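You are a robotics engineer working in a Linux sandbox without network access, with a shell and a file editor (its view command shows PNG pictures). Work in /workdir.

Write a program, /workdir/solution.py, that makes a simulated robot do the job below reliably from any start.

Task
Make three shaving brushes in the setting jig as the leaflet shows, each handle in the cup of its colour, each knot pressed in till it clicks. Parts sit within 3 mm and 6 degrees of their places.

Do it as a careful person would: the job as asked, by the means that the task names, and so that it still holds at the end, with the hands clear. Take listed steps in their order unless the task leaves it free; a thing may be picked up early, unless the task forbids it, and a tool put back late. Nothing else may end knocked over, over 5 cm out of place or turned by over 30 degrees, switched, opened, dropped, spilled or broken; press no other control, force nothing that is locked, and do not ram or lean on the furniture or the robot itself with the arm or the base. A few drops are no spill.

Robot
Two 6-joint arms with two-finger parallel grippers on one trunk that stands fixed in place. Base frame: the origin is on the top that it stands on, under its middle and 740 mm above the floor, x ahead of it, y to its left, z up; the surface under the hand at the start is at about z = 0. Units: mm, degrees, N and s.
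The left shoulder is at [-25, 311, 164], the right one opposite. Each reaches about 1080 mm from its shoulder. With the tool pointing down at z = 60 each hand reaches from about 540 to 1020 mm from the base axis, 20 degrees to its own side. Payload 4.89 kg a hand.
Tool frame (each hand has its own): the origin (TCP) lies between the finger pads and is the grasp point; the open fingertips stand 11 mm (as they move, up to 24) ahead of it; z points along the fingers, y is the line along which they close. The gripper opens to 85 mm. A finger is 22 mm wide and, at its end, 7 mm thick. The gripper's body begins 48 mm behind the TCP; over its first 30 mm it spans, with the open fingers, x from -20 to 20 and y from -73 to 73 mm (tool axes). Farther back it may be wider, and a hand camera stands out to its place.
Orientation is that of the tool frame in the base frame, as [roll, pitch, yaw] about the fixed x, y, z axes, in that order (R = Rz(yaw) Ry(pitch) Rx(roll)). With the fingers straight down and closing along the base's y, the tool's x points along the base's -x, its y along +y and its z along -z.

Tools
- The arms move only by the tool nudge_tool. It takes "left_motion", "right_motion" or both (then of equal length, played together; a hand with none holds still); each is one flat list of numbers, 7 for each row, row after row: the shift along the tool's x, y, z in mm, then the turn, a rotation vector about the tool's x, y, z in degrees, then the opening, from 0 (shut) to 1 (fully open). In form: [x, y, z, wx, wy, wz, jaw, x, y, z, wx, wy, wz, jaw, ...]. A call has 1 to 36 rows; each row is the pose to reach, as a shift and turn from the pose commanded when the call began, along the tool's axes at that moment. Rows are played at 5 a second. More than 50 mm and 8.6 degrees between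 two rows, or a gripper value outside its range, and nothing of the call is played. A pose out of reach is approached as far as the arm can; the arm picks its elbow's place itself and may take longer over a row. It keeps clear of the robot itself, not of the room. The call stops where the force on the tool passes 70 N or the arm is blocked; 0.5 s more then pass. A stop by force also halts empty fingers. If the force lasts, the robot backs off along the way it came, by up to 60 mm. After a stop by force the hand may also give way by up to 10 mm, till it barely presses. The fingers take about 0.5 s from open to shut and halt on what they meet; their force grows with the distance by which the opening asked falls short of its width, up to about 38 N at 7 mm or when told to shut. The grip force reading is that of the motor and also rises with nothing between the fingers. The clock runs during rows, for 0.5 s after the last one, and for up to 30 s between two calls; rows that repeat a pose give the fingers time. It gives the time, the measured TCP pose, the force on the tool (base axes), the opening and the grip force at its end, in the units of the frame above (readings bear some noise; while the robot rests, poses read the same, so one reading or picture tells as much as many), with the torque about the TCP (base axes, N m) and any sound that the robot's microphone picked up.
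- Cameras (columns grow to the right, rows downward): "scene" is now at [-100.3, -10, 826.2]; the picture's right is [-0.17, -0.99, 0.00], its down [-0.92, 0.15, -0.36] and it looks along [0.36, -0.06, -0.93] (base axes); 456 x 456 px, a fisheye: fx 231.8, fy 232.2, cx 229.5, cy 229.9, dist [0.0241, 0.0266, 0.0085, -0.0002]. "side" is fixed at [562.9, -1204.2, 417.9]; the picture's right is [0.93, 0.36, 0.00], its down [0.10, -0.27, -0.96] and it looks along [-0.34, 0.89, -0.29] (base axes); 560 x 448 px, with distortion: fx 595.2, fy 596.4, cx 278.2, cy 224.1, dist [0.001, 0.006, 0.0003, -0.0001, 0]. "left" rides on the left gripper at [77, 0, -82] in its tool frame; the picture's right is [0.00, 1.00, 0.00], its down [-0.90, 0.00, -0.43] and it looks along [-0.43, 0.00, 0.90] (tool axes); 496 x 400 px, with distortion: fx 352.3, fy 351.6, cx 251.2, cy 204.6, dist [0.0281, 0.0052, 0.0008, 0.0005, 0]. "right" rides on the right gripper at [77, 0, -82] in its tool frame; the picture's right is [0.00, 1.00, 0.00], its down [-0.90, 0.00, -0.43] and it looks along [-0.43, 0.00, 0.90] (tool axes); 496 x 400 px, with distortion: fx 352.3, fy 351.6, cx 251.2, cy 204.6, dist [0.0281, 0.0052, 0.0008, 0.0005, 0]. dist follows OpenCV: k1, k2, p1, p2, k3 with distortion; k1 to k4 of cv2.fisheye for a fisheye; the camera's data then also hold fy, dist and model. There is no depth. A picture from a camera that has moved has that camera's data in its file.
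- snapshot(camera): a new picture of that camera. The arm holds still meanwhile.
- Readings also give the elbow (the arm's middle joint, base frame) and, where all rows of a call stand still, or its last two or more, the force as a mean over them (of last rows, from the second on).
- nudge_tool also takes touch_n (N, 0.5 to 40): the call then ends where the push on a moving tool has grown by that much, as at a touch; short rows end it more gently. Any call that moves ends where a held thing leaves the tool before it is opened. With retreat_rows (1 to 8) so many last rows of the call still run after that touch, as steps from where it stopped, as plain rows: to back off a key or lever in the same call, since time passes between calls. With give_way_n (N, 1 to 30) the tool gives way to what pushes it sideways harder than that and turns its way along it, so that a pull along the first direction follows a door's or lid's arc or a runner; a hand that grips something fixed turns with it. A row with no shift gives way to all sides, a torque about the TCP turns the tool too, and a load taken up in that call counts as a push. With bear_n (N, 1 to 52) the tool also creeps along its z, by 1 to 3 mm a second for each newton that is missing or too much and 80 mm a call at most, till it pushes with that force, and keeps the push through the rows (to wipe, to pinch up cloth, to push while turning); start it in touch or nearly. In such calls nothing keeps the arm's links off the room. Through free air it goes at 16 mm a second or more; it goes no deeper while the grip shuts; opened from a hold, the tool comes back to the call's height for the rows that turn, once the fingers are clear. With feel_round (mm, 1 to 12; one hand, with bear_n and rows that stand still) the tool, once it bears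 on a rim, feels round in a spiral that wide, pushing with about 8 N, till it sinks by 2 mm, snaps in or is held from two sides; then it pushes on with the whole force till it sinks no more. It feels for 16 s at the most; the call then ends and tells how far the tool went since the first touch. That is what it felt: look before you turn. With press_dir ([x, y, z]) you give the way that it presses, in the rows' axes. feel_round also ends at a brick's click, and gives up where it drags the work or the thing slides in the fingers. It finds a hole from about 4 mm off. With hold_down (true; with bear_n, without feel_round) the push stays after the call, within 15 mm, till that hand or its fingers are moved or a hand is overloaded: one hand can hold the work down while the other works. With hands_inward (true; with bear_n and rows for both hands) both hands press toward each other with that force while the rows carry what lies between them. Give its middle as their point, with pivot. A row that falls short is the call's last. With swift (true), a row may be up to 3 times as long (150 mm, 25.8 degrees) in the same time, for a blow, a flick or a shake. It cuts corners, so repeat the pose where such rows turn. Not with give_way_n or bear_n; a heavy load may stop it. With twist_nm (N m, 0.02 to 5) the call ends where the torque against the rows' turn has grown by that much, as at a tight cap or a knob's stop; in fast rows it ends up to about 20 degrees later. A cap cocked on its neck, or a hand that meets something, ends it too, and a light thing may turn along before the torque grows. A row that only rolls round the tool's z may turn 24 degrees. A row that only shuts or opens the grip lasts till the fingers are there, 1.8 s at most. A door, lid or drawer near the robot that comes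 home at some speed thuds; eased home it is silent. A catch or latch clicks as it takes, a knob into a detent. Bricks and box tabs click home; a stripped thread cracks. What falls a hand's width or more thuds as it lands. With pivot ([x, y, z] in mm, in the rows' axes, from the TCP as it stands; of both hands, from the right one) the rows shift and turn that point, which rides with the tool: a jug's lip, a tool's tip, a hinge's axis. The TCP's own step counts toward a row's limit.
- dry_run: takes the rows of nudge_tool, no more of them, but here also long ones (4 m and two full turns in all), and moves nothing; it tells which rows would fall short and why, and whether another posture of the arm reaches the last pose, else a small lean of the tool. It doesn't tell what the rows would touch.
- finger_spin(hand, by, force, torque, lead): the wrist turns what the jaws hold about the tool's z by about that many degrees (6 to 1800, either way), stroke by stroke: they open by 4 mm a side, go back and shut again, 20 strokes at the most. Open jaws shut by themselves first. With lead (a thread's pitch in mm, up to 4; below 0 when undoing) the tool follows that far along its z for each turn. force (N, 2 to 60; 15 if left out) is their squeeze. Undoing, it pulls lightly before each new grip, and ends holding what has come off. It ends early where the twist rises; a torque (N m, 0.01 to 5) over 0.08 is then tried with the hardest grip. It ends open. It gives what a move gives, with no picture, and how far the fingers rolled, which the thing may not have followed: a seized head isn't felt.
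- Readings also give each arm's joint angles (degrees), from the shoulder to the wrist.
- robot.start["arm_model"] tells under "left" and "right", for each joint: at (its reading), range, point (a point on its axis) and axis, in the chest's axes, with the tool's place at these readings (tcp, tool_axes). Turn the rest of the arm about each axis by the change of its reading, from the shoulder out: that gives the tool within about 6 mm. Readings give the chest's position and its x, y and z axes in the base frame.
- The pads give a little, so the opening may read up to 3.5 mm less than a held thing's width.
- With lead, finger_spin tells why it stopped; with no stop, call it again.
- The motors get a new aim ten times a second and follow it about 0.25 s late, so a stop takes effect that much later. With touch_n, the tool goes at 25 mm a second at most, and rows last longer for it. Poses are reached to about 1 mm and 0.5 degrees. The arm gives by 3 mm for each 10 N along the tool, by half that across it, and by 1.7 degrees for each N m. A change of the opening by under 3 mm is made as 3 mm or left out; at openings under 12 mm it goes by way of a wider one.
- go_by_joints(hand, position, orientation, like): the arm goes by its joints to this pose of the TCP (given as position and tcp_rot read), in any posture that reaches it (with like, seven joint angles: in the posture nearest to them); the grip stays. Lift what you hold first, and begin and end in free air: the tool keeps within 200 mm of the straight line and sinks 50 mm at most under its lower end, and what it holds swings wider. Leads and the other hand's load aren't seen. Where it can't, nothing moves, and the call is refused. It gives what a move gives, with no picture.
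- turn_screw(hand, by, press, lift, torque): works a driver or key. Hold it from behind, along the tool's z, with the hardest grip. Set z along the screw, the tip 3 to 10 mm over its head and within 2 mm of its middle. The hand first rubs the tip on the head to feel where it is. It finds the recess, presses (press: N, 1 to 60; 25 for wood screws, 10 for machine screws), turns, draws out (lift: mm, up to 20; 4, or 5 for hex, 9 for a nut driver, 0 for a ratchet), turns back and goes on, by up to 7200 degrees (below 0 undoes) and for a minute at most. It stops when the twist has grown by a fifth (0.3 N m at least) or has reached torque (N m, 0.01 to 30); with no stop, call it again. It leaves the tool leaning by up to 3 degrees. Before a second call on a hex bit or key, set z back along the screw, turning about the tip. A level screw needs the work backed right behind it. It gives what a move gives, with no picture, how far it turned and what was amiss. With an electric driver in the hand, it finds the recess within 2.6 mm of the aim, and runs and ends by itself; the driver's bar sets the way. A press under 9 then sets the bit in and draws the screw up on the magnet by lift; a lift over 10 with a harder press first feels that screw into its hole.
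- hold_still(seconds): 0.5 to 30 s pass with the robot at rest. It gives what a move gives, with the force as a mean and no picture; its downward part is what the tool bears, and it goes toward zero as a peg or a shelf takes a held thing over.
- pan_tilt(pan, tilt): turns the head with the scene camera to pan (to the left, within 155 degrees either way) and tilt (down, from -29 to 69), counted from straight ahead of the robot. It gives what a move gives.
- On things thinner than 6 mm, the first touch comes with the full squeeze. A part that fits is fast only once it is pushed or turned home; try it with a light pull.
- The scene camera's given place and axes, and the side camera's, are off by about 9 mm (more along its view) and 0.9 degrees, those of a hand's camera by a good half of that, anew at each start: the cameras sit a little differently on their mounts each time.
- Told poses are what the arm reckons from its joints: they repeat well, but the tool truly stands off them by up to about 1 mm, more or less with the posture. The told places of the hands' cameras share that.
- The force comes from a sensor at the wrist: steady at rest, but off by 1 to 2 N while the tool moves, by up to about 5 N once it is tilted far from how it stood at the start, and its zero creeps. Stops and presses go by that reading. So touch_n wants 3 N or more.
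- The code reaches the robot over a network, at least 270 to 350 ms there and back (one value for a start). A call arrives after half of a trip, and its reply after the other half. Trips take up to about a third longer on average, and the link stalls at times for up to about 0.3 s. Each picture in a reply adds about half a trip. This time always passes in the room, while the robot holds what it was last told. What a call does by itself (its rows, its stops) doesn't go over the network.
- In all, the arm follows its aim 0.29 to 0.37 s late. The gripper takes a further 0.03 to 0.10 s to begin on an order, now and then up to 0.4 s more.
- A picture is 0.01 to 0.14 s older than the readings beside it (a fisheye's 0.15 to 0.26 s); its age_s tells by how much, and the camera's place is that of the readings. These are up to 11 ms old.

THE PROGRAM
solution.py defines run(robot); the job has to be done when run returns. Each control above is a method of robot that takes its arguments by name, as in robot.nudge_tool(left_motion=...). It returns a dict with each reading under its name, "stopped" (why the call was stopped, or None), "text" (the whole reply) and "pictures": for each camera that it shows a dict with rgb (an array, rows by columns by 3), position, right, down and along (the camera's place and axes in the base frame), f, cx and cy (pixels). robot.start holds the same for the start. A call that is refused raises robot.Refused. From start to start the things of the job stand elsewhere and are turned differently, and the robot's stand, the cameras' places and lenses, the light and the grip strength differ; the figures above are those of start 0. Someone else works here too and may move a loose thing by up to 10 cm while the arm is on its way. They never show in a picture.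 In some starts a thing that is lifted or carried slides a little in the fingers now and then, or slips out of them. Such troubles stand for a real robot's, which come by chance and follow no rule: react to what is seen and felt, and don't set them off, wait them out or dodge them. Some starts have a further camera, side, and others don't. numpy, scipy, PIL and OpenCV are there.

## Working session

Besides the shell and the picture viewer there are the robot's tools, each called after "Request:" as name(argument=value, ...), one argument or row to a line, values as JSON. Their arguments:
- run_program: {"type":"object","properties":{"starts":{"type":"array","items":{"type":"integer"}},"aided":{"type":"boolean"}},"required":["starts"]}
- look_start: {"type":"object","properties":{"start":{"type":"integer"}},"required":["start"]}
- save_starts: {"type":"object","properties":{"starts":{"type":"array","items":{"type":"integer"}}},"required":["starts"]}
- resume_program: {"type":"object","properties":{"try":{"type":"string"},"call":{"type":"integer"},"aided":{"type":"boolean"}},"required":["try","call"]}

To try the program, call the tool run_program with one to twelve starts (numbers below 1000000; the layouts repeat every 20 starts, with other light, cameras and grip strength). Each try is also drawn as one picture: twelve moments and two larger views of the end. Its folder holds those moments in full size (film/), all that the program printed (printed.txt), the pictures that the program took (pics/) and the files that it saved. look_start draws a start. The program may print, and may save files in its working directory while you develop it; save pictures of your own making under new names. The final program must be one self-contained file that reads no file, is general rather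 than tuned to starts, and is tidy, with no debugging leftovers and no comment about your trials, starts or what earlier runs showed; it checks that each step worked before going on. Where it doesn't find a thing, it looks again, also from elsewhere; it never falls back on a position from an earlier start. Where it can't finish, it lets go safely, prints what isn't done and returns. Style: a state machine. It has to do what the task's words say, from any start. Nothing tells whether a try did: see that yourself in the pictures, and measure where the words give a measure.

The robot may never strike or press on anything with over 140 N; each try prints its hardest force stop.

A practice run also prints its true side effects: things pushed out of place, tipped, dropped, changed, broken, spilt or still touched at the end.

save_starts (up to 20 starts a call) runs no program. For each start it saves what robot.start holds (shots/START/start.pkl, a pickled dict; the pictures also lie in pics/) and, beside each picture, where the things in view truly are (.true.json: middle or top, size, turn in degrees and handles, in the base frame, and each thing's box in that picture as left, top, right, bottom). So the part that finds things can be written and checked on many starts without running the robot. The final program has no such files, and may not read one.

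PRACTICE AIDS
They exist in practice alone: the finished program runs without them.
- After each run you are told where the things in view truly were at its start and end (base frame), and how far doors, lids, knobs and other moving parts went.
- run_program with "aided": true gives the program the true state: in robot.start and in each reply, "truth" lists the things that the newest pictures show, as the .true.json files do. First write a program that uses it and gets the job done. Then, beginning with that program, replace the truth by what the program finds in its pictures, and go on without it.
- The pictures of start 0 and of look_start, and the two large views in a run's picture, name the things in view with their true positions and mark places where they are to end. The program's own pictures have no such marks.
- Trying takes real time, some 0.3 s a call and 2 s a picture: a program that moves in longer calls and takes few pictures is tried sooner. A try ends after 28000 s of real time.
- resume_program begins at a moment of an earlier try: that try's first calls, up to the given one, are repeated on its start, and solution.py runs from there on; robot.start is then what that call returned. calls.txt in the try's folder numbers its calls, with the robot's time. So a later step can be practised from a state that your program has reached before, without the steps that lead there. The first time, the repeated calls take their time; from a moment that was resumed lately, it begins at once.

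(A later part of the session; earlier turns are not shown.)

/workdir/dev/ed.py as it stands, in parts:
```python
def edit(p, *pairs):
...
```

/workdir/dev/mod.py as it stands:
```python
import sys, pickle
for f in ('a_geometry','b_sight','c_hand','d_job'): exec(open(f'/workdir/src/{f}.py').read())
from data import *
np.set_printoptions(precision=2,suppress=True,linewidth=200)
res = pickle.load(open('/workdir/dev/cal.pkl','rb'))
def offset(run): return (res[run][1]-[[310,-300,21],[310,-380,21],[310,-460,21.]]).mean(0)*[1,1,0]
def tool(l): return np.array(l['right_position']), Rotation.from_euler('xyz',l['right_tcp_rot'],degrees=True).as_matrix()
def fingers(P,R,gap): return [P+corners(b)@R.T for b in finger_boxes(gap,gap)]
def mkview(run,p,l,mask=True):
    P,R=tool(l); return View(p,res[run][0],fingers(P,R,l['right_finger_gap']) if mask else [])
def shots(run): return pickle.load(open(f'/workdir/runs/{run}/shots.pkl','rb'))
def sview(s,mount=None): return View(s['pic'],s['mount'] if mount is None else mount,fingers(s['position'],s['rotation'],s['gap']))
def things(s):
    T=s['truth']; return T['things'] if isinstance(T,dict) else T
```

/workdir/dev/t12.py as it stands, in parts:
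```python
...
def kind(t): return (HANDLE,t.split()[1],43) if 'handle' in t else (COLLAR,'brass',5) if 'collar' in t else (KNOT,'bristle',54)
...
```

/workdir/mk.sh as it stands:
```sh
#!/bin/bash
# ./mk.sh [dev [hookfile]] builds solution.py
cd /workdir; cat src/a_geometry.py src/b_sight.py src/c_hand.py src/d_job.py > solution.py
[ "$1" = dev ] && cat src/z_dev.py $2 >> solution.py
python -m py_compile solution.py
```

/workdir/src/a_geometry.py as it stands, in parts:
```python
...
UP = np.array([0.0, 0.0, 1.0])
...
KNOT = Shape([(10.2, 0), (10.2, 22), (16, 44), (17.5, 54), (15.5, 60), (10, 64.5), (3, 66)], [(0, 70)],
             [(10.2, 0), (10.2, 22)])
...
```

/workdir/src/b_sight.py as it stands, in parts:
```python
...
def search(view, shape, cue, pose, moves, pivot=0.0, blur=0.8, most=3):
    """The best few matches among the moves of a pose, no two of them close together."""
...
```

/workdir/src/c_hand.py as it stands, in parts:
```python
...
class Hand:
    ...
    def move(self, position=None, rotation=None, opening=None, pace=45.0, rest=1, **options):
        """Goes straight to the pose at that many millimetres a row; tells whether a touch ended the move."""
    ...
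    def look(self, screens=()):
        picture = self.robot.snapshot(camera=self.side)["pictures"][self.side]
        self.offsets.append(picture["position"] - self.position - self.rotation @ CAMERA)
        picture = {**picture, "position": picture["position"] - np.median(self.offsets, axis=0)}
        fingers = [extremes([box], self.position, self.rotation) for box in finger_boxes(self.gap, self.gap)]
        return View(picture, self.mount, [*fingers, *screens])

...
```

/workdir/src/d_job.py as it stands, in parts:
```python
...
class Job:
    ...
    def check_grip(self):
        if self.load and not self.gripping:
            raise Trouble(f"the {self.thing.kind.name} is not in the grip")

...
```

```bash
cd /workdir && sed -n 300,600p src/d_job.py; cat src/z_dev.py; cat dev/hook_drop2.py; cat dev/ed.py
```

```text
        """A part that is nowhere on the board may have dropped into its place."""
        seated = self.seated()
        return self.accept(seated) if seated else self.choose

    def choose(self):
        if not self.todo:
            return self.finish
        cup, kind = self.todo[0]
        self.fetches += 1
        if self.fetches > 12:
            self.undone += [step for step in self.todo if step[0] == cup]
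            self.todo, self.fetches = [step for step in self.todo if step[0] != cup], 0
            return self.choose
        things = [thing for thing in self.loose if thing.kind == kind]
        if not things:
            self.fetches += 2
            self.doubted = []
            return self.survey
        self.thing = max(things, key=lambda thing: thing.score)
        return self.approach

    def plan_views(self):
        """The tool's rotation and two places close over the part in work, from which it is hidden the least."""
        hand, middle = self.hand, self.thing.middle
        near = np.vstack([self.obstacles(), self.thing.surface])
        over = level(middle, max(near[apart(near, middle) < 130][:, 2].max() + 50, self.floor + 110))
        plans = []
        for yaw in (0, 90, -90):
            rotation = attitude(self.yaw + yaw)
            asides = sorted((over + side * rotation[:, 1] for side in (55, -55)), key=lambda place: apart(place, hand.aim))
            plans += [(rotation, [hand.within_reach(aside + 25 * UP), hand.within_reach(over)]) for aside in asides]
        return max(plans, key=lambda plan: min(20, *(self.view_room(place, plan[0]) for place in plan[1])))

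    def approach(self):
        """Looks at the part from two places close above it; goes on once it is found where it was seen before."""
        thing, kind, before = self.thing, self.thing.kind, self.thing.middle
        rotation, places = self.plan_views()
        self.hand.open_to(64)
        views = []
        for place in places:
            self.go_to(place, rotation)
            views.append(self.hand.look())
        match = close_match(views, thing, self.floor)
        if not kind.borne_out(match):
            self.doubted.append(thing)
            raise Trouble(f"the {kind.name} is no longer where it was seen")
        thing.pose = match.pose
        if kind.shape is KNOT:
            thing.kind = knot_kind(views[1], thing.pose)
        return self.grasp if thing.kind == kind and np.linalg.norm(thing.middle - before) < 6 else self.choose

    def plan_grasp(self):
        """The tool's pose, the place of the grip on the part's axis, and the part's width there.

        The fingers close across the part, with the tool as nearly along its axis as there is room for.
        A part that lies against something is taken near its foot, or by its ends.
        """
        pose, kind, obstacles = self.thing.pose, self.thing.kind, self.obstacles()
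        support, along = self.thing.surface[:, 2].min(), yaw_of(pose.axis)
        yaws = [*(self.yaw + np.arange(-120, 121, 15)), along, along + 180]
        ways = [(0, yaw, lean, kind.grip, HELD) for yaw, lean in product(yaws, (0, 8, -8, 16, -16, 25, 35, 45))
                if abs(heading(yaw + 90) @ pose.axis) < 0.15]
        if pose.tilt > 60:
            ways += [(100, along + end, lean, 10, 2 * kind.shape.outer[1, 0]) for end, lean in product((0, 180), (0, 20))]
            ways += [(150, along + side, lean, kind.shape.height / 2, kind.shape.height)
                     for side, lean in product((-90, 90), (0, -15, 20))]
        options = []
        for cost, yaw, lean, grip, width in ways:
            rotation, turned = attitude(yaw, lean), angle(heading(yaw), heading(self.yaw))
            cost += angle(-rotation[:, 2], pose.axis) + turned / 30
            cost += 30 * sum(np.linalg.norm(turn_between(rotation, other)) < 12 for other in self.tried)
            for aside, more, margin in product((0, -7, 7), (0, 3, 6, 10), (6, 1.5)):
                point = pose.at(grip) + aside * rotation[:, 0]
                sunk = support + 1.5 - lowest(finger_boxes(width, width), point, rotation)
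                back = max(sunk / -rotation[2, 2], 0) + more
                if back < fingertip(width) - 2 and turned <= 135:
                    options.append((cost + more + 3 * abs(aside) + 2 * (6 - margin),
                                    point - back * rotation[:, 2], rotation, grip, width, margin))
        for _, position, rotation, grip, width, margin in sorted(options, key=lambda option: option[0]):
            if self.fits(position, rotation, width, obstacles, margin):
                return position, rotation, grip, width
        raise Trouble(f"there is no room to take the {kind.name}")

    def grasp(self):
        hand, thing, kind = self.hand, self.thing, self.thing.kind
        position, rotation, grip, self.width = self.plan_grasp()
        self.tried.append(rotation)
        hand.open_to(opening_for(self.width))
        self.go_to(position - 45 * rotation[:, 2], rotation)
        if hand.move(position, pace=4, touch_n=6):
            if np.linalg.norm(hand.position - position) > 6:
                raise Trouble(f"the fingers met something on their way to the {kind.name}")
            hand.move(hand.position - 3 * rotation[:, 2])
        if self.view_room(position, rotation) > 10:
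            match = locate(hand.look(), kind.shape, kind.cue, [thing.pose], 4)
            if not kind.borne_out(match, kind.least - 0.2) or apart(match.pose.at(grip), thing.pose.at(grip)) > 4:
                raise Trouble(f"the {kind.name} is not between the fingers")
            thing.pose = match.pose
        hand.move(opening=0, rest=3)
        hand.clicks, self.trials = 0, 0
        self.load = thing.pose.into(hand.position, hand.rotation)
        self.load.foot[1] -= self.load.at(grip)[1]
        self.doubted.append(thing)
        self.check_grip()
        self.doubted, self.tried = [], []
        if kind.shape is KNOT and apart(thing.pose.foot, self.cups[self.todo[0][0]]) < 5:
            return self.press
        squarely = angle(self.load.axis, -UP) < 10 and abs(self.load.at(grip)[0]) < 5
        return self.carry if squarely else self.set_down

    def set_down(self):
        """Stands the load on a free place to take it anew; if the grip does not allow that, lays it along the jig."""
        hand, shape, obstacles = self.hand, self.thing.kind.shape, self.obstacles()
        known = [*self.cups.values(), *(foot for _, foot in self.laid_out)]
        board = cv2.convexHull(np.float32(known)[:, :2].copy())
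        spots = [spot for spot in level(self.jig, self.floor) + lattice((300, 15), (300, 15))[:, :3]
                 if cv2.pointPolygonTest(board, tuple(spot[:2]), True) > -25]
        spots.sort(key=lambda spot: apart(spot, hand.aim) / 10 - min(apart(obstacles, spot).min(), 75))
        holds = [attitude(self.yaw + yaw) for yaw in (0, 90, -90)]
        holds = [hold for hold in holds if abs(hold @ self.load.axis @ heading(self.yaw)) < 0.3] or holds
        holds.sort(key=lambda hold: np.linalg.norm(turn_between(hand.rotation, hold)))
        fingers = finger_boxes(self.width, self.width)
        for lying, spot, hold in product((False, True), spots[:40], holds):
            held = hold @ self.load.axis
            rest = max(rests(shape, spot, lying), key=lambda pose: pose.axis @ held)
            rotation = swing(held, rest.axis) @ hold
            position = rest.foot - rotation @ self.load.foot
            if (angle(held, rest.axis) < 60 and lowest(fingers, position, rotation) > self.floor - 1.5
                    and self.fits(position + 2 * UP, rotation, self.width, obstacles, 8)):
                break
        else:
            return self.put_down
        self.cruise([position], rotation, max(hand.aim[2], position[2]) + 20)
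        hand.move(position + 20 * UP, pace=25)
        hand.move(position - 10 * UP, pace=2.5, touch_n=5)
        self.let_go()
        self.thing.pose = rest
        return self.choose

    def put_down(self):
        """Lowers the load onto whatever is under it."""
        self.hand.move(level(self.hand.aim, self.floor), pace=3, touch_n=5)
        self.let_go()
        return self.survey

    def let_go(self):
        hand = self.hand
        hand.move(hand.position, opening=opening_for(max(self.width, hand.gap)), rest=2)
        self.load = None
        hand.move(hand.aim - 65 * hand.rotation[:, 2], pace=20)

    # ------------------------------------------------------------------ states: fitting a part

    def hold_at(self, foot):
        """The tool's pose that has the load upright with its foot at that point."""
        rotation = attitude(self.yaw)
        if angle(self.load.axis, -UP) > 1.5:
            rotation = swing(rotation @ self.load.axis, UP) @ rotation
        return foot - rotation @ self.load.foot, rotation

    def carry(self):
        """Takes the load low along the jig, not over it, to a place beside its cup."""
        hand, (cup, kind) = self.hand, self.todo[0]
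        position, rotation = self.hold_at(self.cups[cup] + (kind.rim + 12) * UP + STAND_OFF * heading(self.yaw))
        row = heading(self.yaw + 90)
        abreast = np.clip((hand.aim - self.jig) @ row, -130, 130)
        self.cruise([position + (abreast - (position - self.jig) @ row) * row, position], rotation, hand.aim[2] + 18)
        hand.move(position, rotation, pace=20)
        return self.aim

    def aim(self):
        """Measures, in one picture, how the load sits in the fingers and where it has to go."""
        hand, (cup, kind) = self.hand, self.todo[0]
        self.check_grip()
        view = hand.look()
        if kind.shape is KNOT:
            shape, moves, slack = PLUG, lattice((0, 1), (1.5, 1.5), (1.5, 1.5), (15, 1.5), (9, 1.5)), [0.7, 0.7, 1, 6, 4]
        else:
            shape, slack = kind.shape, [0.7, 0.5, 5, 2, 3]
            moves = lattice((1.5, 1.5), (0, 1), (12, 1.5), (3, 3), (9, 3)) + [0, 0, 6, 0, 0, 0]
        to_base = np.kron(np.eye(2), hand.rotation.T)
        expected = self.load.out_of(hand.position, hand.rotation)
        slack = np.eye(5, 6) * np.c_[slack] @ to_base
        match = best(rate(view, shape, kind.cue, fit([view], shape, rough.pose, slack, kind.grip, expected))
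                     for rough in search(view, shape, kind.cue, expected, moves @ to_base, kind.grip))
        if match.edges < 0.35:
            raise Trouble(f"the {kind.name} is not seen in the fingers")
        self.load = match.pose.into(hand.position, hand.rotation)
        if kind.shape is HANDLE:
            match = locate(view, CUP, cup, [Pose(self.cups[cup], UP)], 4)
            self.target, seen = match.pose.foot, match.edges > 0.45
        else:
            top, evenness = centre_of_rings(view, self.placed[cup, HANDLES[cup]].pose.at(54.5), (9.3, 14.5))
            self.target, seen = level(top, self.cups[cup][2]), evenness > 0.15
        if not seen:
            raise Trouble(f"the place for the {kind.name} is not seen")
        position, rotation = self.hold_at(self.target + (kind.seat - 12) * UP)
        return self.insert if hand.reaches([position], rotation) else self.set_down

    def insert(self):
        """Lowers the load till it touches; if that is on the rim and not on the seat, backs off to aim again."""
        hand, (cup, kind) = self.hand, self.todo[0]
        shift = turn(self.yaw * UP) @ [*TRIAL_SHIFTS[self.trials], 0]
        position, rotation = self.hold_at(self.target + shift)
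        hand.move(position + (kind.rim + 12) * UP, rotation, pace=15, rest=0)
        hand.move(position + (kind.rim + 7) * UP, pace=5)
        if apart(hand.position, position) > 0.7:
            hand.move(position + (kind.rim + 6) * UP, pace=5)
        touched = hand.move(position + (kind.seat - 8) * UP, pace=2, touch_n=10 if kind.shape is KNOT else 5)
        self.check_grip()
        if touched and hand.position[2] - position[2] - kind.seat < (4.5 if kind.shape is KNOT else 3):
            return self.press if kind.shape is KNOT else self.release
        return self.back_off

    def back_off(self):
        hand, (cup, kind) = self.hand, self.todo[0]
        position, rotation = self.hold_at(self.cups[cup] + (kind.rim + 12) * UP + STAND_OFF * heading(self.yaw))
        hand.move(level(hand.aim, position[2]), pace=4)
        hand.move(position, rotation, pace=15)
        self.trials += 1
        return self.aim if self.trials < len(TRIAL_SHIFTS) else self.set_down

    def press(self):
        hand = self.hand
        for _ in range(10):
            if hand.clicks or hand.force[2] > 38:
                break
            hand.move(hand.aim - 2 * UP, rest=2)
        if hand.clicks:
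            self.clicked.add(self.todo[0][0])
        hand.move(level(hand.aim, hand.position[2]), pace=4)
        return self.release

    def release(self):
        self.let_go()
        self.loose.remove(self.thing)
        return self.check

    def seated(self):
        """Looks at the present step's place, if need be from two sides; gives the part as it sits there, or None."""
        cup, kind = self.todo[0]
        pose = Pose(self.cups[cup] + kind.seat * UP, UP)
        for yaw in (0, 35):
            self.go_to(pose.at(kind.shape.height + 75), attitude(self.yaw + yaw))
            match = locate(self.hand.look(), kind.shape, kind.cue, [pose], 1.5)
            if kind.borne_out(match) and apart(match.pose.foot, pose.foot) < 5:
                return Thing(kind, match.pose, match.score)
        return None

    def accept(self, seated):
        """Ticks the step off; a knot that has not clicked is taken again where it sits, to be pressed."""
        if seated.kind.shape is KNOT and self.todo[0][0] not in self.clicked:
            self.loose = [thing for thing in self.loose if thing.kind != seated.kind] + [seated]
        else:
            self.placed[self.todo.pop(0)], self.fetches = seated, 0
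        return self.choose

    def check(self):
        seated = self.seated()
        if not seated:
            raise Trouble(f"the {self.thing.kind.name} is not seen in its place")
        return self.accept(seated)

    # ------------------------------------------------------------------ states: troubles and the end

    def recover(self):
        """Sets down a part that is still held; otherwise draws back to look anew."""
        hand = self.hand
        hand.move(rest=2)
        if self.load and hand.gap > 5:
            return self.set_down if self.gripping and self.troubled != self.set_down else self.put_down
        self.load = None
        back = hand.aim - 30 * hand.rotation[:, 2]
        hand.move(back if hand.reaches([back], hand.aim_rotation) else hand.aim + 30 * UP, pace=15)
        return self.survey if self.cups else self.make_room

    def finish(self):
        if self.load:
            self.put_down()
        self.hand.rise_to(300)
        return None


def run(robot):
    Job(robot).run()


# ---------------------------------------------------------------- development only
import pickle, traceback, time
def run(robot):
    LOG, SHOTS = [], []
    job = Job(robot)
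    class Proxy:
        Refused = robot.Refused; start = robot.start
        def nudge_tool(s, **k):
            r = NUDGE[0](robot, job, cur[0], k); h = 'right' if 'right_motion' in k else 'left'; s.t = r['time_s']
            LOG.append(f"  t={r['time_s']} n={len(k[h+'_motion'])//7} p={r[h+'_position']} r={r[h+'_tcp_rot']} F={r[h+'_ft_force']} gap={r[h+'_finger_gap']} {'TOUCH' if 'as much as was asked' in (r['stopped'] or '') else (r['stopped'] or '')[:150]} {[l for l in r['text'].split(chr(10)) if l.startswith('heard')] or ''}")
            return r
        def dry_run(s, **k):
            r = robot.dry_run(**k); LOG.append('  dry ' + r['text'][:60].replace('\n', ' ')); return r
        def snapshot(s, **k):
            r = robot.snapshot(**k); h = job.hand
            SHOTS.append(dict(state=cur[0], pic={**r['pictures']['right'], 'position': r['pictures']['right']['position'] - np.median(h.offsets + [r['pictures']['right']['position'] - h.position - h.rotation @ CAMERA], axis=0)}, truth=r.get('truth'), position=h.position, rotation=h.rotation, gap=h.gap, mount=h.mount, cups=dict(job.cups), todo=len(job.todo), t=s.t,
                              thing=job.thing and (job.thing.kind.name, job.thing.pose.foot, job.thing.pose.axis), load=job.load and (job.load.foot, job.load.axis)))
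            LOG.append(f'  SNAP {len(SHOTS)-1}'); return r
    global locate, triangulate
    def spy(f):
        def g(*a, **k):
            m = f(*a, **k)
            if cur[0] in ('grasp', 'aim', 'check', 'look_in_seat') or f.__name__ == 'triangulate': LOG.append(f'  ~ {f.__name__} {np.round(m.pose.foot,1)} tilt {m.pose.tilt:.0f} e {m.edges:.2f} m {m.material:.2f}')
            return m
        return g
    if not hasattr(locate, 'spied'):
        locate, triangulate = spy(locate), spy(triangulate); locate.spied = 1
    job.hand.robot = job.other_hand.robot = Proxy(); cur = ['']
    def wrap(name):
        f = getattr(job, name)
        def g():
            cur[0] = name; LOG.append(f'{name} {job.todo and (job.todo[0][0], job.todo[0][1].name)}')
            try:
                nxt = HOOKS.get(name, lambda j, f: f())(job, f)
            except Trouble as e:
                LOG.append(f'TROUBLE {e}'); raise
            if name == 'calibrate': LOG.append(f'= mount {np.round(job.hand.mount,1)} cups {np.round(list(job.cups.values()),1).tolist()}')
            if name == 'survey': LOG.append('= ' + '; '.join(f'{t.kind.name} {np.round(t.middle).tolist()} {t.pose.tilt:.0f} {t.score:.2f}' for t in job.loose))
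            if name == 'approach' and job.thing: LOG.append(f'= {np.round(job.thing.pose.foot,1)} {np.round(job.thing.pose.axis,2)}')
            if name in ('grasp', 'aim') and job.load: LOG.append(f'= load {np.round(job.load.foot,1)} {np.round(job.load.axis*57.3,1)[:2]} ' + (f'target {np.round(job.target,1)}' if name == 'aim' else ''))
            if name == 'insert':
                h = job.hand.position[2] - job.hold_at(job.target)[0][2] - job.todo[0][1].seat; LOG.append(f'= depth {h:.1f}')
                if nxt.__name__ == 'back_off' and job.trials == 2: print('retry', job.todo[0][1].name, round(h, 1))
            if name in ('set_down', 'put_down'): print(name, job.todo[0][1].name)
            return nxt
        g.__name__ = name; setattr(job, name, g)
    for name in STATES: hasattr(job, name) and wrap(name)
    try:
        job.run()
    except Exception:
        traceback.print_exc(); print(traceback.format_exc()[-600:])
    finally:
        open('log.txt', 'w').write('\n'.join(LOG)); pickle.dump(SHOTS, open('shots.pkl', 'wb'))
STATES = 'make_room find_jig calibrate survey choose approach grasp set_down put_down carry aim insert back_off press release check look_in_seat recover finish'.split()
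HOOKS = {}
NUDGE = [lambda robot, job, state, k: robot.nudge_tool(**k)]
PLAN = {}
P_INSERT = 0.75
def _nudge(robot, job, state, k):
    if not PLAN:
        rng = PLAN['rng'] = np.random.default_rng(int(abs(robot.start['pictures']['right']['rgb'].astype(int).sum())))
        PLAN['steps'] = {n - int(rng.integers(3)): (['lateral', 'lateral', 'descent'][int(rng.integers(3))] if rng.random() < P_INSERT else 'carry') for n in (9, 6, 3)}
    n, rng = len(job.todo), PLAN['rng']
    what = PLAN['steps'].get(n)
    rows = np.reshape(k.get('right_motion', [0] * 7), (-1, 7)).copy(); far = np.linalg.norm(rows[-1][:2])
    if (what == 'carry' and state == 'carry' and far > 30 and rng.random() < 0.6) or (state == 'insert' and (what == 'lateral' and far > 30 or what == 'descent' and 'touch_n' in k)):
        del PLAN['steps'][n]
        if what == 'lateral':
            rows = np.array([np.r_[rows[-1][:6] * i / 4, 0] for i in range(1, 5)])
        cut = int(rng.integers(0, 6 if what == 'descent' else len(rows)))
        if what == 'lateral': cut = int(rng.integers(0, 3))
        rows = list(rows[:cut]) + [np.r_[r[:6], 0.56] for r in rows[cut:cut + 2]]
        rows += [rows[-1]] * 3
        rows += [rows[-1] + [0, 0, -25 * i, 0, 0, 0, 0] for i in (1, 2)]
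        rows += [np.r_[rows[-1][:6], 0]] * 3
        r = robot.nudge_tool(right_motion=[float(x) for x in np.ravel(rows)])
        print('DROP', job.todo[0][1].name, what, cut)
        return {**r, 'stopped': 'the held thing left the tool'}
    return robot.nudge_tool(**k)
NUDGE[0] = _nudge
def edit(p, *pairs):
    p='/workdir/src/'+p; s=open(p).read()
    for a,b in pairs:
        if isinstance(a,tuple):
            i=s.index(a[0]); j=s.index(a[1],i) if a[1] else len(s); s=s[:i]+b+s[j:]
        else:
            assert s.count(a)==1,(p,a,s.count(a))
            s=s.replace(a,b)
    open(p,'w').write(s)
```

```bash
cd /workdir && ls runs | tail -30; cat > dev/gaps.py <<'E'
import glob,re,collections
D=collections.defaultdict(list)
for f in sorted(glob.glob('/workdir/runs/01[0-9]*/log.txt')):
    st=None; g0=None; last=None
    for l in open(f):
        if l[0] not in ' =T':
            if l.startswith('carry') and st=='grasp': g0=last
            if l.startswith('aim') and g0: D[l.split()[-1].strip("')")].append((round(last-g0,1),g0,f.split('/')[-2]))
            st=l.split()[0]
        m=re.search(r'gap=([\d.]+)',l)
        if m: last=float(m.group(1))
for k,v in D.items():
    v.sort(); print(k,len(v),v[:5],v[-3:], min(x[1] for x in v), max(x[1] for x in v))
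E
python dev/gaps.py
```

```text
012_start16
012_start5
012_start7
012_start9
013_start10
013_start11
013_start5
013_start9
014_start10
014_start11
014_start2
014_start4
014_start6
014_start8
015_start1
015_start13
015_start15
015_start17
015_start18
015_start19
015_start2
015_start4
016_start1
016_start12
016_start14
016_start16
016_start18
016_start2
016_start3
016_start7
handle 125 [(0.0, 33.1, '013_start5'), (0.0, 33.1, '015_start18'), (0.0, 33.1, '016_start18'), (0.0, 33.2, '012_start16'), (0.0, 33.2, '012_start7')] [(0.0, 33.7, '014_start6'), (0.0, 33.7, '014_start6'), (0.0, 33.7, '014_start6')] 33.1 33.7
collar 270 [(-0.4, 33.6, '012_start9'), (0.0, 33.1, '013_start5'), (0.0, 33.1, '015_start15'), (0.0, 33.1, '015_start18'), (0.0, 33.1, '016_start14')] [(0.0, 33.9, '016_start12'), (0.0, 34.1, '015_start4'), (0.0, 34.1, '016_start3')] 33.1 34.1
knot 130 [(-2.4, 35.6, '016_start2'), (-0.8, 35.5, '010_start12'), (-0.5, 35.6, '014_start8'), (-0.5, 35.6, '015_start2'), (-0.4, 34.4, '012_start16')] [(0.0, 35.7, '016_start14'), (0.0, 35.7, '016_start14'), (0.0, 35.7, '016_start14')] 34.3 35.7
```

```bash
cd /workdir/dev && python - <<'E'
from ed import edit
edit('d_job.py',
("""        self.doubted, self.tried = [], []
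        if kind.shape is KNOT and apart""","""        self.width, self.doubted, self.tried = hand.gap, [], []
        if kind.shape is KNOT and apart"""),
("""        hand.move(position - 10 * UP, pace=2.5, touch_n=5)""","""        hand.move(position - 20 * UP, pace=2.5, touch_n=5)"""),
("""        self.check_grip()
        view = hand.look()
        if kind.shape is KNOT:""","""        self.check_grip()
        if hand.gap < self.width - 1.5:     # a knot that has slid along its taper
            return self.set_down
        view = hand.look()
        if kind.shape is KNOT:"""),
)
E
cd /workdir && ./mk.sh dev dev/hook_drop2.py
```

```text
(no output)
```

Request:
run_program(
  starts=[12,0,5,9,10,11],
  aided=true,
)

```text
start 12: the program ran to its end; ended at 769 s after 427 calls; force stops 0; side effects: none; picture: runs/017_start12/film.png
truly, at the start (base frame, mm): black handle middle [390.0, -180.0, 37.0], turned -90.0 degrees; brass collar middle [250.0, -105.0, 14.0], turned -90.0 degrees; red handle middle [250.0, -180.0, 37.0], turned -90.0 degrees; brass collar middle [320.0, -105.0, 14.0], turned -90.0 degrees; green handle middle [320.0, -180.0, 37.0], turned -90.0 degrees; brass collar middle [390.0, -105.0, 14.0], turned -90.0 degrees; white bristle knot middle [320.0, -595.0, 42.0], turned -90.0 degrees; brown bristle knot middle [390.0, -595.0, 42.0], turned -90.0 degrees; black bristle knot middle [250.0, -595.0, 42.0], turned -90.0 degrees; blue work t-shirt middle [107.0, -1003.0, 44.0], its own corners (two of the hem, then the upper outer ends) [[116.0, -1097.0, 3.0], [89.0, -993.0, 2.0], [236.0, -1084.0, 12.0], [48.0, -1072.0, 1.0]], the middle of its top edge [140.0, -893.0, 5.0], 12% lying open; leaflet middle [615.0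, -395.0, 133.0], turned -90.0 degrees
truly, at the end (base frame, mm): black handle middle [309.0, -300.0, 49.0], turned -90.0 degrees; brass collar middle [309.0, -460.0, 70.0], turned -90.0 degrees; red handle middle [309.0, -380.0, 49.0], turned -90.0 degrees; brass collar middle [309.0, -380.0, 70.0], turned -96.0 degrees; green handle middle [309.0, -460.0, 49.0], turned -90.0 degrees; brass collar middle [309.0, -300.0, 70.0], turned -89.0 degrees; white bristle knot middle [309.0, -300.0, 98.0], turned -90.0 degrees; brown bristle knot middle [309.0, -380.0, 98.0], turned -90.0 degrees; black bristle knot middle [309.0, -460.0, 98.0], turned -14.0 degrees; setting jig middle [310.0, -380.0, 21.0], turned -90.0 degrees; shaving brush kit board middle [335.0, -380.0, 11.0], turned -90.0 degrees; leaflet middle [615.0, -395.0, 133.0], turned -90.0 degrees
DROP black handle descent 3
insert: the held thing left the tool
DROP collar lateral 1
insert: the held thing left the tool
DROP black knot lateral 0
insert: the held thing left the tool
set_down black knot
set_down black knot

start 0: the program ran to its end; ended at 929 s after 723 calls; force stops 0; side effects: none; picture: runs/017_start0/film.png
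truly, at the start (base frame, mm): black handle middle [390.0, -180.0, 37.0], turned -90.0 degrees; brass collar middle [250.0, -105.0, 14.0], turned -90.0 degrees; red handle middle [250.0, -180.0, 37.0], turned -90.0 degrees; brass collar middle [320.0, -105.0, 14.0], turned -90.0 degrees; green handle middle [320.0, -180.0, 37.0], turned -90.0 degrees; brass collar middle [390.0, -105.0, 14.0], turned -90.0 degrees; white bristle knot middle [320.0, -595.0, 42.0], turned -90.0 degrees; brown bristle knot middle [390.0, -595.0, 42.0], turned -90.0 degrees; black bristle knot middle [250.0, -595.0, 42.0], turned -90.0 degrees; leaflet middle [610.0, -345.0, 133.0], turned -91.0 degrees; blue work t-shirt middle [107.0, -1003.0, 44.0], its own corners (two of the hem, then the upper outer ends) [[116.0, -1097.0, 3.0], [89.0, -993.0, 2.0], [236.0, -1084.0, 12.0], [48.0, -1072.0, 1.0]], the middle of its top edge [140.0, -893.0, 5.0], 12% lying open; setting jig middle [310.0, -380.0, 21.0], turned -90.0 degrees; shaving brush kit board middle [335.0, -380.0, 11.0], turned -90.0 degrees
truly, at the end (base frame, mm): black handle middle [310.0, -300.0, 49.0], turned -90.0 degrees; brass collar middle [310.0, -461.0, 70.0], turned -88.0 degrees; red handle middle [309.0, -381.0, 49.0], turned -90.0 degrees; brass collar middle [309.0, -381.0, 70.0], turned -52.0 degrees; green handle middle [310.0, -461.0, 49.0], turned -118.0 degrees; brass collar middle [310.0, -300.0, 70.0], turned -90.0 degrees; white bristle knot middle [310.0, -300.0, 98.0], turned 75.0 degrees; brown bristle knot middle [309.0, -381.0, 98.0], turned -90.0 degrees; black bristle knot middle [310.0, -461.0, 98.0], turned 106.0 degrees; setting jig middle [310.0, -380.0, 21.0], turned -90.0 degrees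; shaving brush kit board middle [335.0, -380.0, 11.0], turned -90.0 degrees; leaflet middle [610.0, -345.0, 133.0], turned -91.0 degrees
DROP green handle carry 2
carry: the held thing left the tool
carry: stopped in row 7 (right hand): the held thing left the tool; the commanded pose is now the measured one
DROP collar lateral 1
insert: the held thing left the tool
insert: stopped in row 4 (right hand): the held thing left the tool; the commanded pose is now the measured one
set_down white knot
DROP black knot carry 1
carry: the held thing left the tool
set_down black knot
set_down black knot
put_down black knot
set_down: stopped in row 19 (right hand): the held thing left the tool; the commanded pose is now the measured one
set_down black knot

start 5: the program ran to its end; ended at 849 s after 461 calls; force stops 0; side effects: none; picture: runs/017_start5/film.png
truly, at the start (base frame, mm): black handle middle [390.0, -180.0, 37.0], turned -90.0 degrees; brass collar middle [250.0, -105.0, 14.0], turned -90.0 degrees; red handle middle [250.0, -180.0, 37.0], turned -90.0 degrees; brass collar middle [320.0, -105.0, 14.0], turned -90.0 degrees; green handle middle [320.0, -180.0, 37.0], turned -90.0 degrees; brass collar middle [390.0, -105.0, 14.0], turned -90.0 degrees; white bristle knot middle [320.0, -595.0, 42.0], turned -90.0 degrees; brown bristle knot middle [390.0, -595.0, 42.0], turned -90.0 degrees; black bristle knot middle [250.0, -595.0, 42.0], turned -90.0 degrees; blue work t-shirt middle [107.0, -1003.0, 44.0], its own corners (two of the hem, then the upper outer ends) [[116.0, -1097.0, 3.0], [89.0, -993.0, 2.0], [236.0, -1084.0, 12.0], [48.0, -1072.0, 1.0]], the middle of its top edge [140.0, -893.0, 5.0], 12% lying open
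truly, at the end (base frame, mm): black handle middle [310.0, -301.0, 49.0], turned -18.0 degrees; brass collar middle [309.0, -460.0, 70.0], turned -90.0 degrees; red handle middle [310.0, -380.0, 49.0], turned -90.0 degrees; brass collar middle [310.0, -380.0, 70.0], turned -77.0 degrees; green handle middle [309.0, -460.0, 49.0], turned -81.0 degrees; brass collar middle [310.0, -301.0, 70.0], turned -90.0 degrees; white bristle knot middle [310.0, -301.0, 98.0], turned -90.0 degrees; brown bristle knot middle [310.0, -380.0, 98.0], turned -93.0 degrees; black bristle knot middle [309.0, -460.0, 98.0], turned -90.0 degrees; setting jig middle [310.0, -380.0, 21.0], turned -90.0 degrees; shaving brush kit board middle [335.0, -380.0, 11.0], turned -90.0 degrees; leaflet middle [608.0, -422.0, 133.0], turned -88.0 degrees
DROP black handle lateral 2
insert: the held thing left the tool
set_down black handle
grasp: the collar is not between the fingers
DROP collar carry 5
carry: the held thing left the tool
DROP brown knot descent 2
insert: the held thing left the tool

start 9: the program ran to its end; ended at 777 s after 457 calls; force stops 0; side effects: none; picture: runs/017_start9/film.png
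truly, at the start (base frame, mm): black handle middle [390.0, -180.0, 37.0], turned -90.0 degrees; brass collar middle [250.0, -105.0, 14.0], turned -90.0 degrees; red handle middle [250.0, -180.0, 37.0], turned -90.0 degrees; brass collar middle [320.0, -105.0, 14.0], turned -90.0 degrees; green handle middle [320.0, -180.0, 37.0], turned -90.0 degrees; brass collar middle [390.0, -105.0, 14.0], turned -90.0 degrees; white bristle knot middle [320.0, -595.0, 42.0], turned -90.0 degrees; brown bristle knot middle [390.0, -595.0, 42.0], turned -90.0 degrees; black bristle knot middle [250.0, -595.0, 42.0], turned -90.0 degrees; setting jig middle [310.0, -380.0, 21.0], turned -90.0 degrees; shaving brush kit board middle [335.0, -380.0, 11.0], turned -90.0 degrees; leaflet middle [617.0, -376.0, 133.0], turned -90.0 degrees
truly, at the end (base frame, mm): black handle middle [309.0, -300.0, 49.0], turned -89.0 degrees; brass collar middle [309.0, -380.0, 70.0], turned -90.0 degrees; red handle middle [310.0, -380.0, 49.0], turned -113.0 degrees; brass collar middle [309.0, -301.0, 70.0], turned -90.0 degrees; green handle middle [310.0, -460.0, 49.0], turned -90.0 degrees; brass collar middle [353.0, -300.0, 21.0], turned -84.0 degrees; white bristle knot middle [309.0, -300.0, 98.0], turned -91.0 degrees; brown bristle knot middle [310.0, -380.0, 98.0], turned -90.0 degrees; black bristle knot middle [250.0, -595.0, 42.0], turned -90.0 degrees; setting jig middle [310.0, -380.0, 21.0], turned -90.0 degrees; shaving brush kit board middle [335.0, -380.0, 11.0], turned -90.0 degrees; leaflet middle [617.0, -376.0, 133.0], turned -90.0 degrees
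DROP red handle carry 2
carry: the held thing left the tool
set_down red handle
DROP collar lateral 1
insert: the held thing left the tool
grasp: there is no room to take the collar
grasp: there is no room to take the collar
grasp: there is no room to take the collar
grasp: there is no room to take the collar
grasp: there is no room to take the collar
grasp: there is no room to take the collar
Not done: the collar of the brush in the green cup
Not done: the black knot of the brush in the green cup

start 10: the program ran to its end; ended at 767 s after 404 calls; force stops 0; side effects: none; picture: runs/017_start10/film.png
truly, at the start (base frame, mm): black handle middle [390.0, -180.0, 37.0], turned -90.0 degrees; brass collar middle [250.0, -105.0, 14.0], turned -90.0 degrees; red handle middle [250.0, -180.0, 37.0], turned -90.0 degrees; brass collar middle [320.0, -105.0, 14.0], turned -90.0 degrees; green handle middle [320.0, -180.0, 37.0], turned -90.0 degrees; brass collar middle [390.0, -105.0, 14.0], turned -90.0 degrees; white bristle knot middle [320.0, -595.0, 42.0], turned -90.0 degrees; brown bristle knot middle [390.0, -595.0, 42.0], turned -90.0 degrees; black bristle knot middle [250.0, -595.0, 42.0], turned -90.0 degrees; blue work t-shirt middle [107.0, -1003.0, 44.0], its own corners (two of the hem, then the upper outer ends) [[116.0, -1097.0, 3.0], [89.0, -993.0, 2.0], [236.0, -1084.0, 12.0], [48.0, -1072.0, 1.0]], the middle of its top edge [140.0, -893.0, 5.0], 12% lying open; leaflet middle [612.0, -390.0, 133.0], turned -89.0 degrees
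truly, at the end (base frame, mm): black handle middle [310.0, -300.0, 49.0], turned -90.0 degrees; brass collar middle [309.0, -380.0, 70.0], turned -90.0 degrees; red handle middle [309.0, -381.0, 49.0], turned -90.0 degrees; brass collar middle [310.0, -300.0, 70.0], turned -90.0 degrees; green handle middle [310.0, -460.0, 49.0], turned -100.0 degrees; brass collar middle [311.0, -461.0, 70.0], turned -89.0 degrees; white bristle knot middle [310.0, -300.0, 98.0], turned -90.0 degrees; brown bristle knot middle [309.0, -381.0, 98.0], turned -89.0 degrees; black bristle knot middle [310.0, -460.0, 98.0], turned -90.0 degrees; setting jig middle [310.0, -380.0, 21.0], turned -90.0 degrees; shaving brush kit board middle [335.0, -380.0, 11.0], turned -90.0 degrees; leaflet middle [612.0, -390.0, 133.0], turned -89.0 degrees
DROP red handle descent 0
insert: the held thing left the tool
grasp: the green handle is not between the fingers
DROP collar descent 4
insert: the held thing left the tool
DROP brown knot descent 5
insert: the held thing left the tool

start 11: the program ran to its end; ended at 710 s after 401 calls; force stops 0; side effects: none; picture: runs/017_start11/film.png
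truly, at the start (base frame, mm): black handle middle [390.0, -180.0, 37.0], turned -90.0 degrees; brass collar middle [250.0, -105.0, 14.0], turned -90.0 degrees; red handle middle [250.0, -180.0, 37.0], turned -90.0 degrees; brass collar middle [320.0, -105.0, 14.0], turned -90.0 degrees; green handle middle [320.0, -180.0, 37.0], turned -90.0 degrees; brass collar middle [390.0, -105.0, 14.0], turned -90.0 degrees; white bristle knot middle [320.0, -595.0, 42.0], turned -90.0 degrees; brown bristle knot middle [390.0, -595.0, 42.0], turned -90.0 degrees; black bristle knot middle [250.0, -595.0, 42.0], turned -90.0 degrees; blue work t-shirt middle [107.0, -1003.0, 44.0], its own corners (two of the hem, then the upper outer ends) [[116.0, -1097.0, 3.0], [89.0, -993.0, 2.0], [236.0, -1084.0, 12.0], [48.0, -1072.0, 1.0]], the middle of its top edge [140.0, -893.0, 5.0], 12% lying open
truly, at the end (base frame, mm): black handle middle [309.0, -300.0, 49.0], turned -81.0 degrees; brass collar middle [309.0, -460.0, 70.0], turned -90.0 degrees; red handle middle [311.0, -381.0, 49.0], turned -90.0 degrees; brass collar middle [310.0, -381.0, 70.0], turned -87.0 degrees; green handle middle [309.0, -460.0, 49.0], turned -90.0 degrees; brass collar middle [309.0, -300.0, 70.0], turned -90.0 degrees; white bristle knot middle [309.0, -300.0, 98.0], turned -90.0 degrees; brown bristle knot middle [311.0, -381.0, 98.0], turned -90.0 degrees; black bristle knot middle [309.0, -460.0, 98.0], turned -90.0 degrees; setting jig middle [310.0, -380.0, 21.0], turned -90.0 degrees; shaving brush kit board middle [335.0, -380.0, 11.0], turned -90.0 degrees; leaflet middle [605.0, -347.0, 133.0], turned -91.0 degrees
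approach: the black handle is no longer where it was seen
DROP black handle carry 1
carry: the held thing left the tool
DROP collar descent 2
insert: the held thing left the tool
DROP white knot descent 1
insert: the held thing left the tool
```

```bash
cd /workdir/dev && cat sv.py ov.py lg.sh; grep -n "TROUBLE\|^= \|SNAP\|^approach\|~ tri" ../runs/017_start9/log.txt | sed -n '/left the tool/,$p' | tail -n +25 | cut -c1-220 | head -70
```

```text
from mod import *
S=shots(sys.argv[1]); ims=[lab(S[int(i)]['pic']['rgb'][:,:,::-1].copy(),f"{i} {S[int(i)]['state']}") if 0 else S[int(i)]['pic']['rgb'][:,:,::-1].copy() for i in sys.argv[2:]]
for im,i in zip(ims,sys.argv[2:]): cv2.putText(im,f"{i} {S[int(i)]['state']}",(5,15),0,.5,(0,255,255),1)
n=3 if len(ims)!=4 else 2
while len(ims)%n and len(ims)>n: ims.append(ims[0]*0)
cv2.imwrite(OUT,np.vstack([np.hstack(ims[i:i+n]) for i in range(0,len(ims),n)]))
from mod import *
# ov.py RUN name idx... : crops round the true thing, with the believed outline
S=shots(sys.argv[1]); ims=[]
for i in sys.argv[3:]:
    s=S[int(i)]; v=sview(s); im=cv2.resize(s['pic']['rgb'][:,:,::-1],None,fx=2,fy=2,interpolation=cv2.INTER_CUBIC)
    T=[t for t in things(s) or [] if sys.argv[2] in t['name'] and 'centre' in t]
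    nxt=S[min(int(i)+1,len(S)-1)] if s['state']=='approach' and S[int(i)-1]['state']=='approach' else s
    name,foot,axis=nxt['thing'] or s['thing']; shape=KNOT if 'knot' in name else HANDLE if 'handle' in name else COLLAR
    pose=Pose(foot,axis); c=pose.at(shape.height/2)
    for p in v.project(shape.outline(pose,v.eye,3)[0]): cv2.circle(im,tuple(int(x) for x in p*2+.5),1,(0,255,0),-1)
    if T:
        t=min(T,key=lambda t:np.linalg.norm(t['centre']-c)); c=np.array(t['centre'],float); print(i,t['centre'],t.get('tilt'),t.get('yaw'),pose.at(shape.height/2))
        cv2.circle(im,tuple(int(x) for x in v.project(c)*2),3,(0,0,255),-1)
    u=np.clip(v.project(c)*2-200,0,[992-400,800-400]).astype(int); im=im[u[1]:u[1]+400,u[0]:u[0]+400].copy()
    cv2.putText(im,f"{i} {s['state']}",(5,15),0,.5,(0,255,255),1); ims.append(im)
n=4 if len(ims)>6 or len(ims)==4 else 3
while len(ims)%n and len(ims)>n: ims.append(ims[0]*0)
cv2.imwrite(OUT,np.vstack([np.hstack(ims[i:i+n]) for i in range(0,len(ims),n)]))
#!/bin/bash
# lg.sh RUN pattern before after [nth] [all]
f=/workdir/runs/$1/log.txt; n=$(grep -n "$2" $f | sed -n "${5:-1}p" | cut -d: -f1)
sed -n "$((n-$3)),$((n+$4))p" $f | { if [ -z "$6" ]; then grep -v "^  t=.*gap=[0-9.]*  $\|  dry every"; else cat; fi; } | sed "s/ ('.*//; s/; the commanded.*//" | cut -c1-${W:-200} | uniq
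198:  SNAP 29
201:  SNAP 30
202:= [ 320.1 -179.7    9.7] [0. 0. 1.]
209:  SNAP 31
212:= load [ 1.   0.1 43.1] [-0.2 -0.1] 
219:  SNAP 32
222:= load [ 0.6  0.3 43.3] [-0.3 -0.1] target [ 310.1 -459.7   21.7]
227:= depth 0.1
235:  SNAP 33
238:approach ('black', 'collar')
242:  SNAP 34
245:  SNAP 35
246:= [ 389.9 -104.8    9.7] [0. 0. 1.]
253:  SNAP 36
256:= load [-0.5 -0.  24.7] [0.  0.2] 
263:  SNAP 37
265:= load [-0.5  0.1 24.6] [0.3 0.1] target [ 309.5 -299.9   21.7]
268:TROUBLE the held thing left the tool
277:  SNAP 38
279:  SNAP 39
280:= collar [320.0, -105.0, 15.0] 0 2.55; collar [249.0, -105.0, 15.0] 0 2.38; black knot [250.0, -595.0, 43.0] 0 2.24; brown knot [390.0, -595.0, 43.0] 0 2.11; collar [354.0, -297.0, 15.0] 0 1.88; white knot [320.0, -5
282:approach ('black', 'collar')
286:  SNAP 40
289:  SNAP 41
290:= [ 320.  -105.     9.7] [0. 0. 1.]
297:  SNAP 42
300:= load [-0.1 -0.  24.7] [-0.2  0. ] 
307:  SNAP 43
309:= load [-0.4  0.2 25. ] [-0.2 -0. ] target [ 309.6 -300.1   21.7]
314:= depth 0.0
321:  SNAP 44
324:approach ('red', 'collar')
328:  SNAP 45
331:  SNAP 46
332:= [ 249.7 -104.8    9.7] [0. 0. 1.]
339:  SNAP 47
342:= load [ 0.  -0.  24.3] [-0.2  0. ] 
349:  SNAP 48
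351:= load [-0.3  0.  24. ] [-0.1 -0.1] target [ 309.5 -379.9   21.7]
356:= depth 0.6
363:  SNAP 49
366:approach ('green', 'collar')
370:  SNAP 50
373:  SNAP 51
374:  ~ triangulate [ 352. -299.   16.] tilt 2 e 0.79 m 0.15
375:  ~ triangulate [ 349.8 -299.5   17.8] tilt 28 e 0.88 m 0.27
376:  ~ triangulate [ 348.6 -298.4   17.6] tilt 42 e 0.77 m 0.27
377:= [ 349.8 -299.5   17.8] [0.47 0.01 0.88]
379:approach ('green', 'collar')
383:  SNAP 52
386:  SNAP 53
387:  ~ triangulate [ 349.8 -299.3   17.6] tilt 28 e 0.89 m 0.31
388:  ~ triangulate [ 349.8 -299.3   17.6] tilt 28 e 0.89 m 0.31
389:  ~ triangulate [ 349.1 -298.9   16.7] tilt 32 e 0.87 m 0.32
390:= [ 349.8 -299.3   17.6] [0.47 0.   0.88]
392:TROUBLE there is no room to take the collar
401:  SNAP 54
403:  SNAP 55
404:= black knot [250.0, -595.0, 43.0] 0 2.23; brown knot [390.0, -595.0, 43.0] 0 2.13; collar [353.0, -297.0, 15.0] 0 1.92; white knot [320.0, -595.0, 43.0] 0 1.73
406:approach ('green', 'collar')
410:  SNAP 56
413:  SNAP 57
414:  ~ triangulate [ 352.1 -299.1   16.2] tilt 2 e 0.79 m 0.14
415:  ~ triangulate [ 350.1 -299.7   17.7] tilt 19 e 0.84 m 0.35
416:  ~ triangulate [ 348.7 -297.4   17.3] tilt 44 e 0.78 m 0.20
417:= [ 351.4 -296.     9.7] [0. 0. 1.]
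419:TROUBLE there is no room to take the collar
428:  SNAP 58
430:  SNAP 59
431:= black knot [250.0, -595.0, 43.0] 0 2.31; brown knot [390.0, -594.0, 43.0] 0 2.07; collar [354.0, -302.0, 15.0] 0 1.93; white knot [320.0, -594.0, 43.0] 0 1.73
```

```bash
cd /workdir/dev && python ov.py 017_start9 collar 50 51 52 53 56 57
```

```text
50 [352.0, -300.0, 22.0] 28 -84.0 [ 354.2  -297.26   14.67]
51 [352.0, -300.0, 22.0] 28 -84.0 [ 352.17 -299.49   22.24]
52 [352.0, -300.0, 22.0] 28 -84.0 [ 352.17 -299.49   22.24]
53 [352.0, -300.0, 22.0] 28 -84.0 [ 352.17 -299.49   22.24]
56 [352.0, -300.0, 22.0] 28 -84.0 [ 353.25 -296.74   14.67]
57 [352.0, -300.0, 22.0] 28 -84.0 [ 353.25 -296.74   14.67]
```

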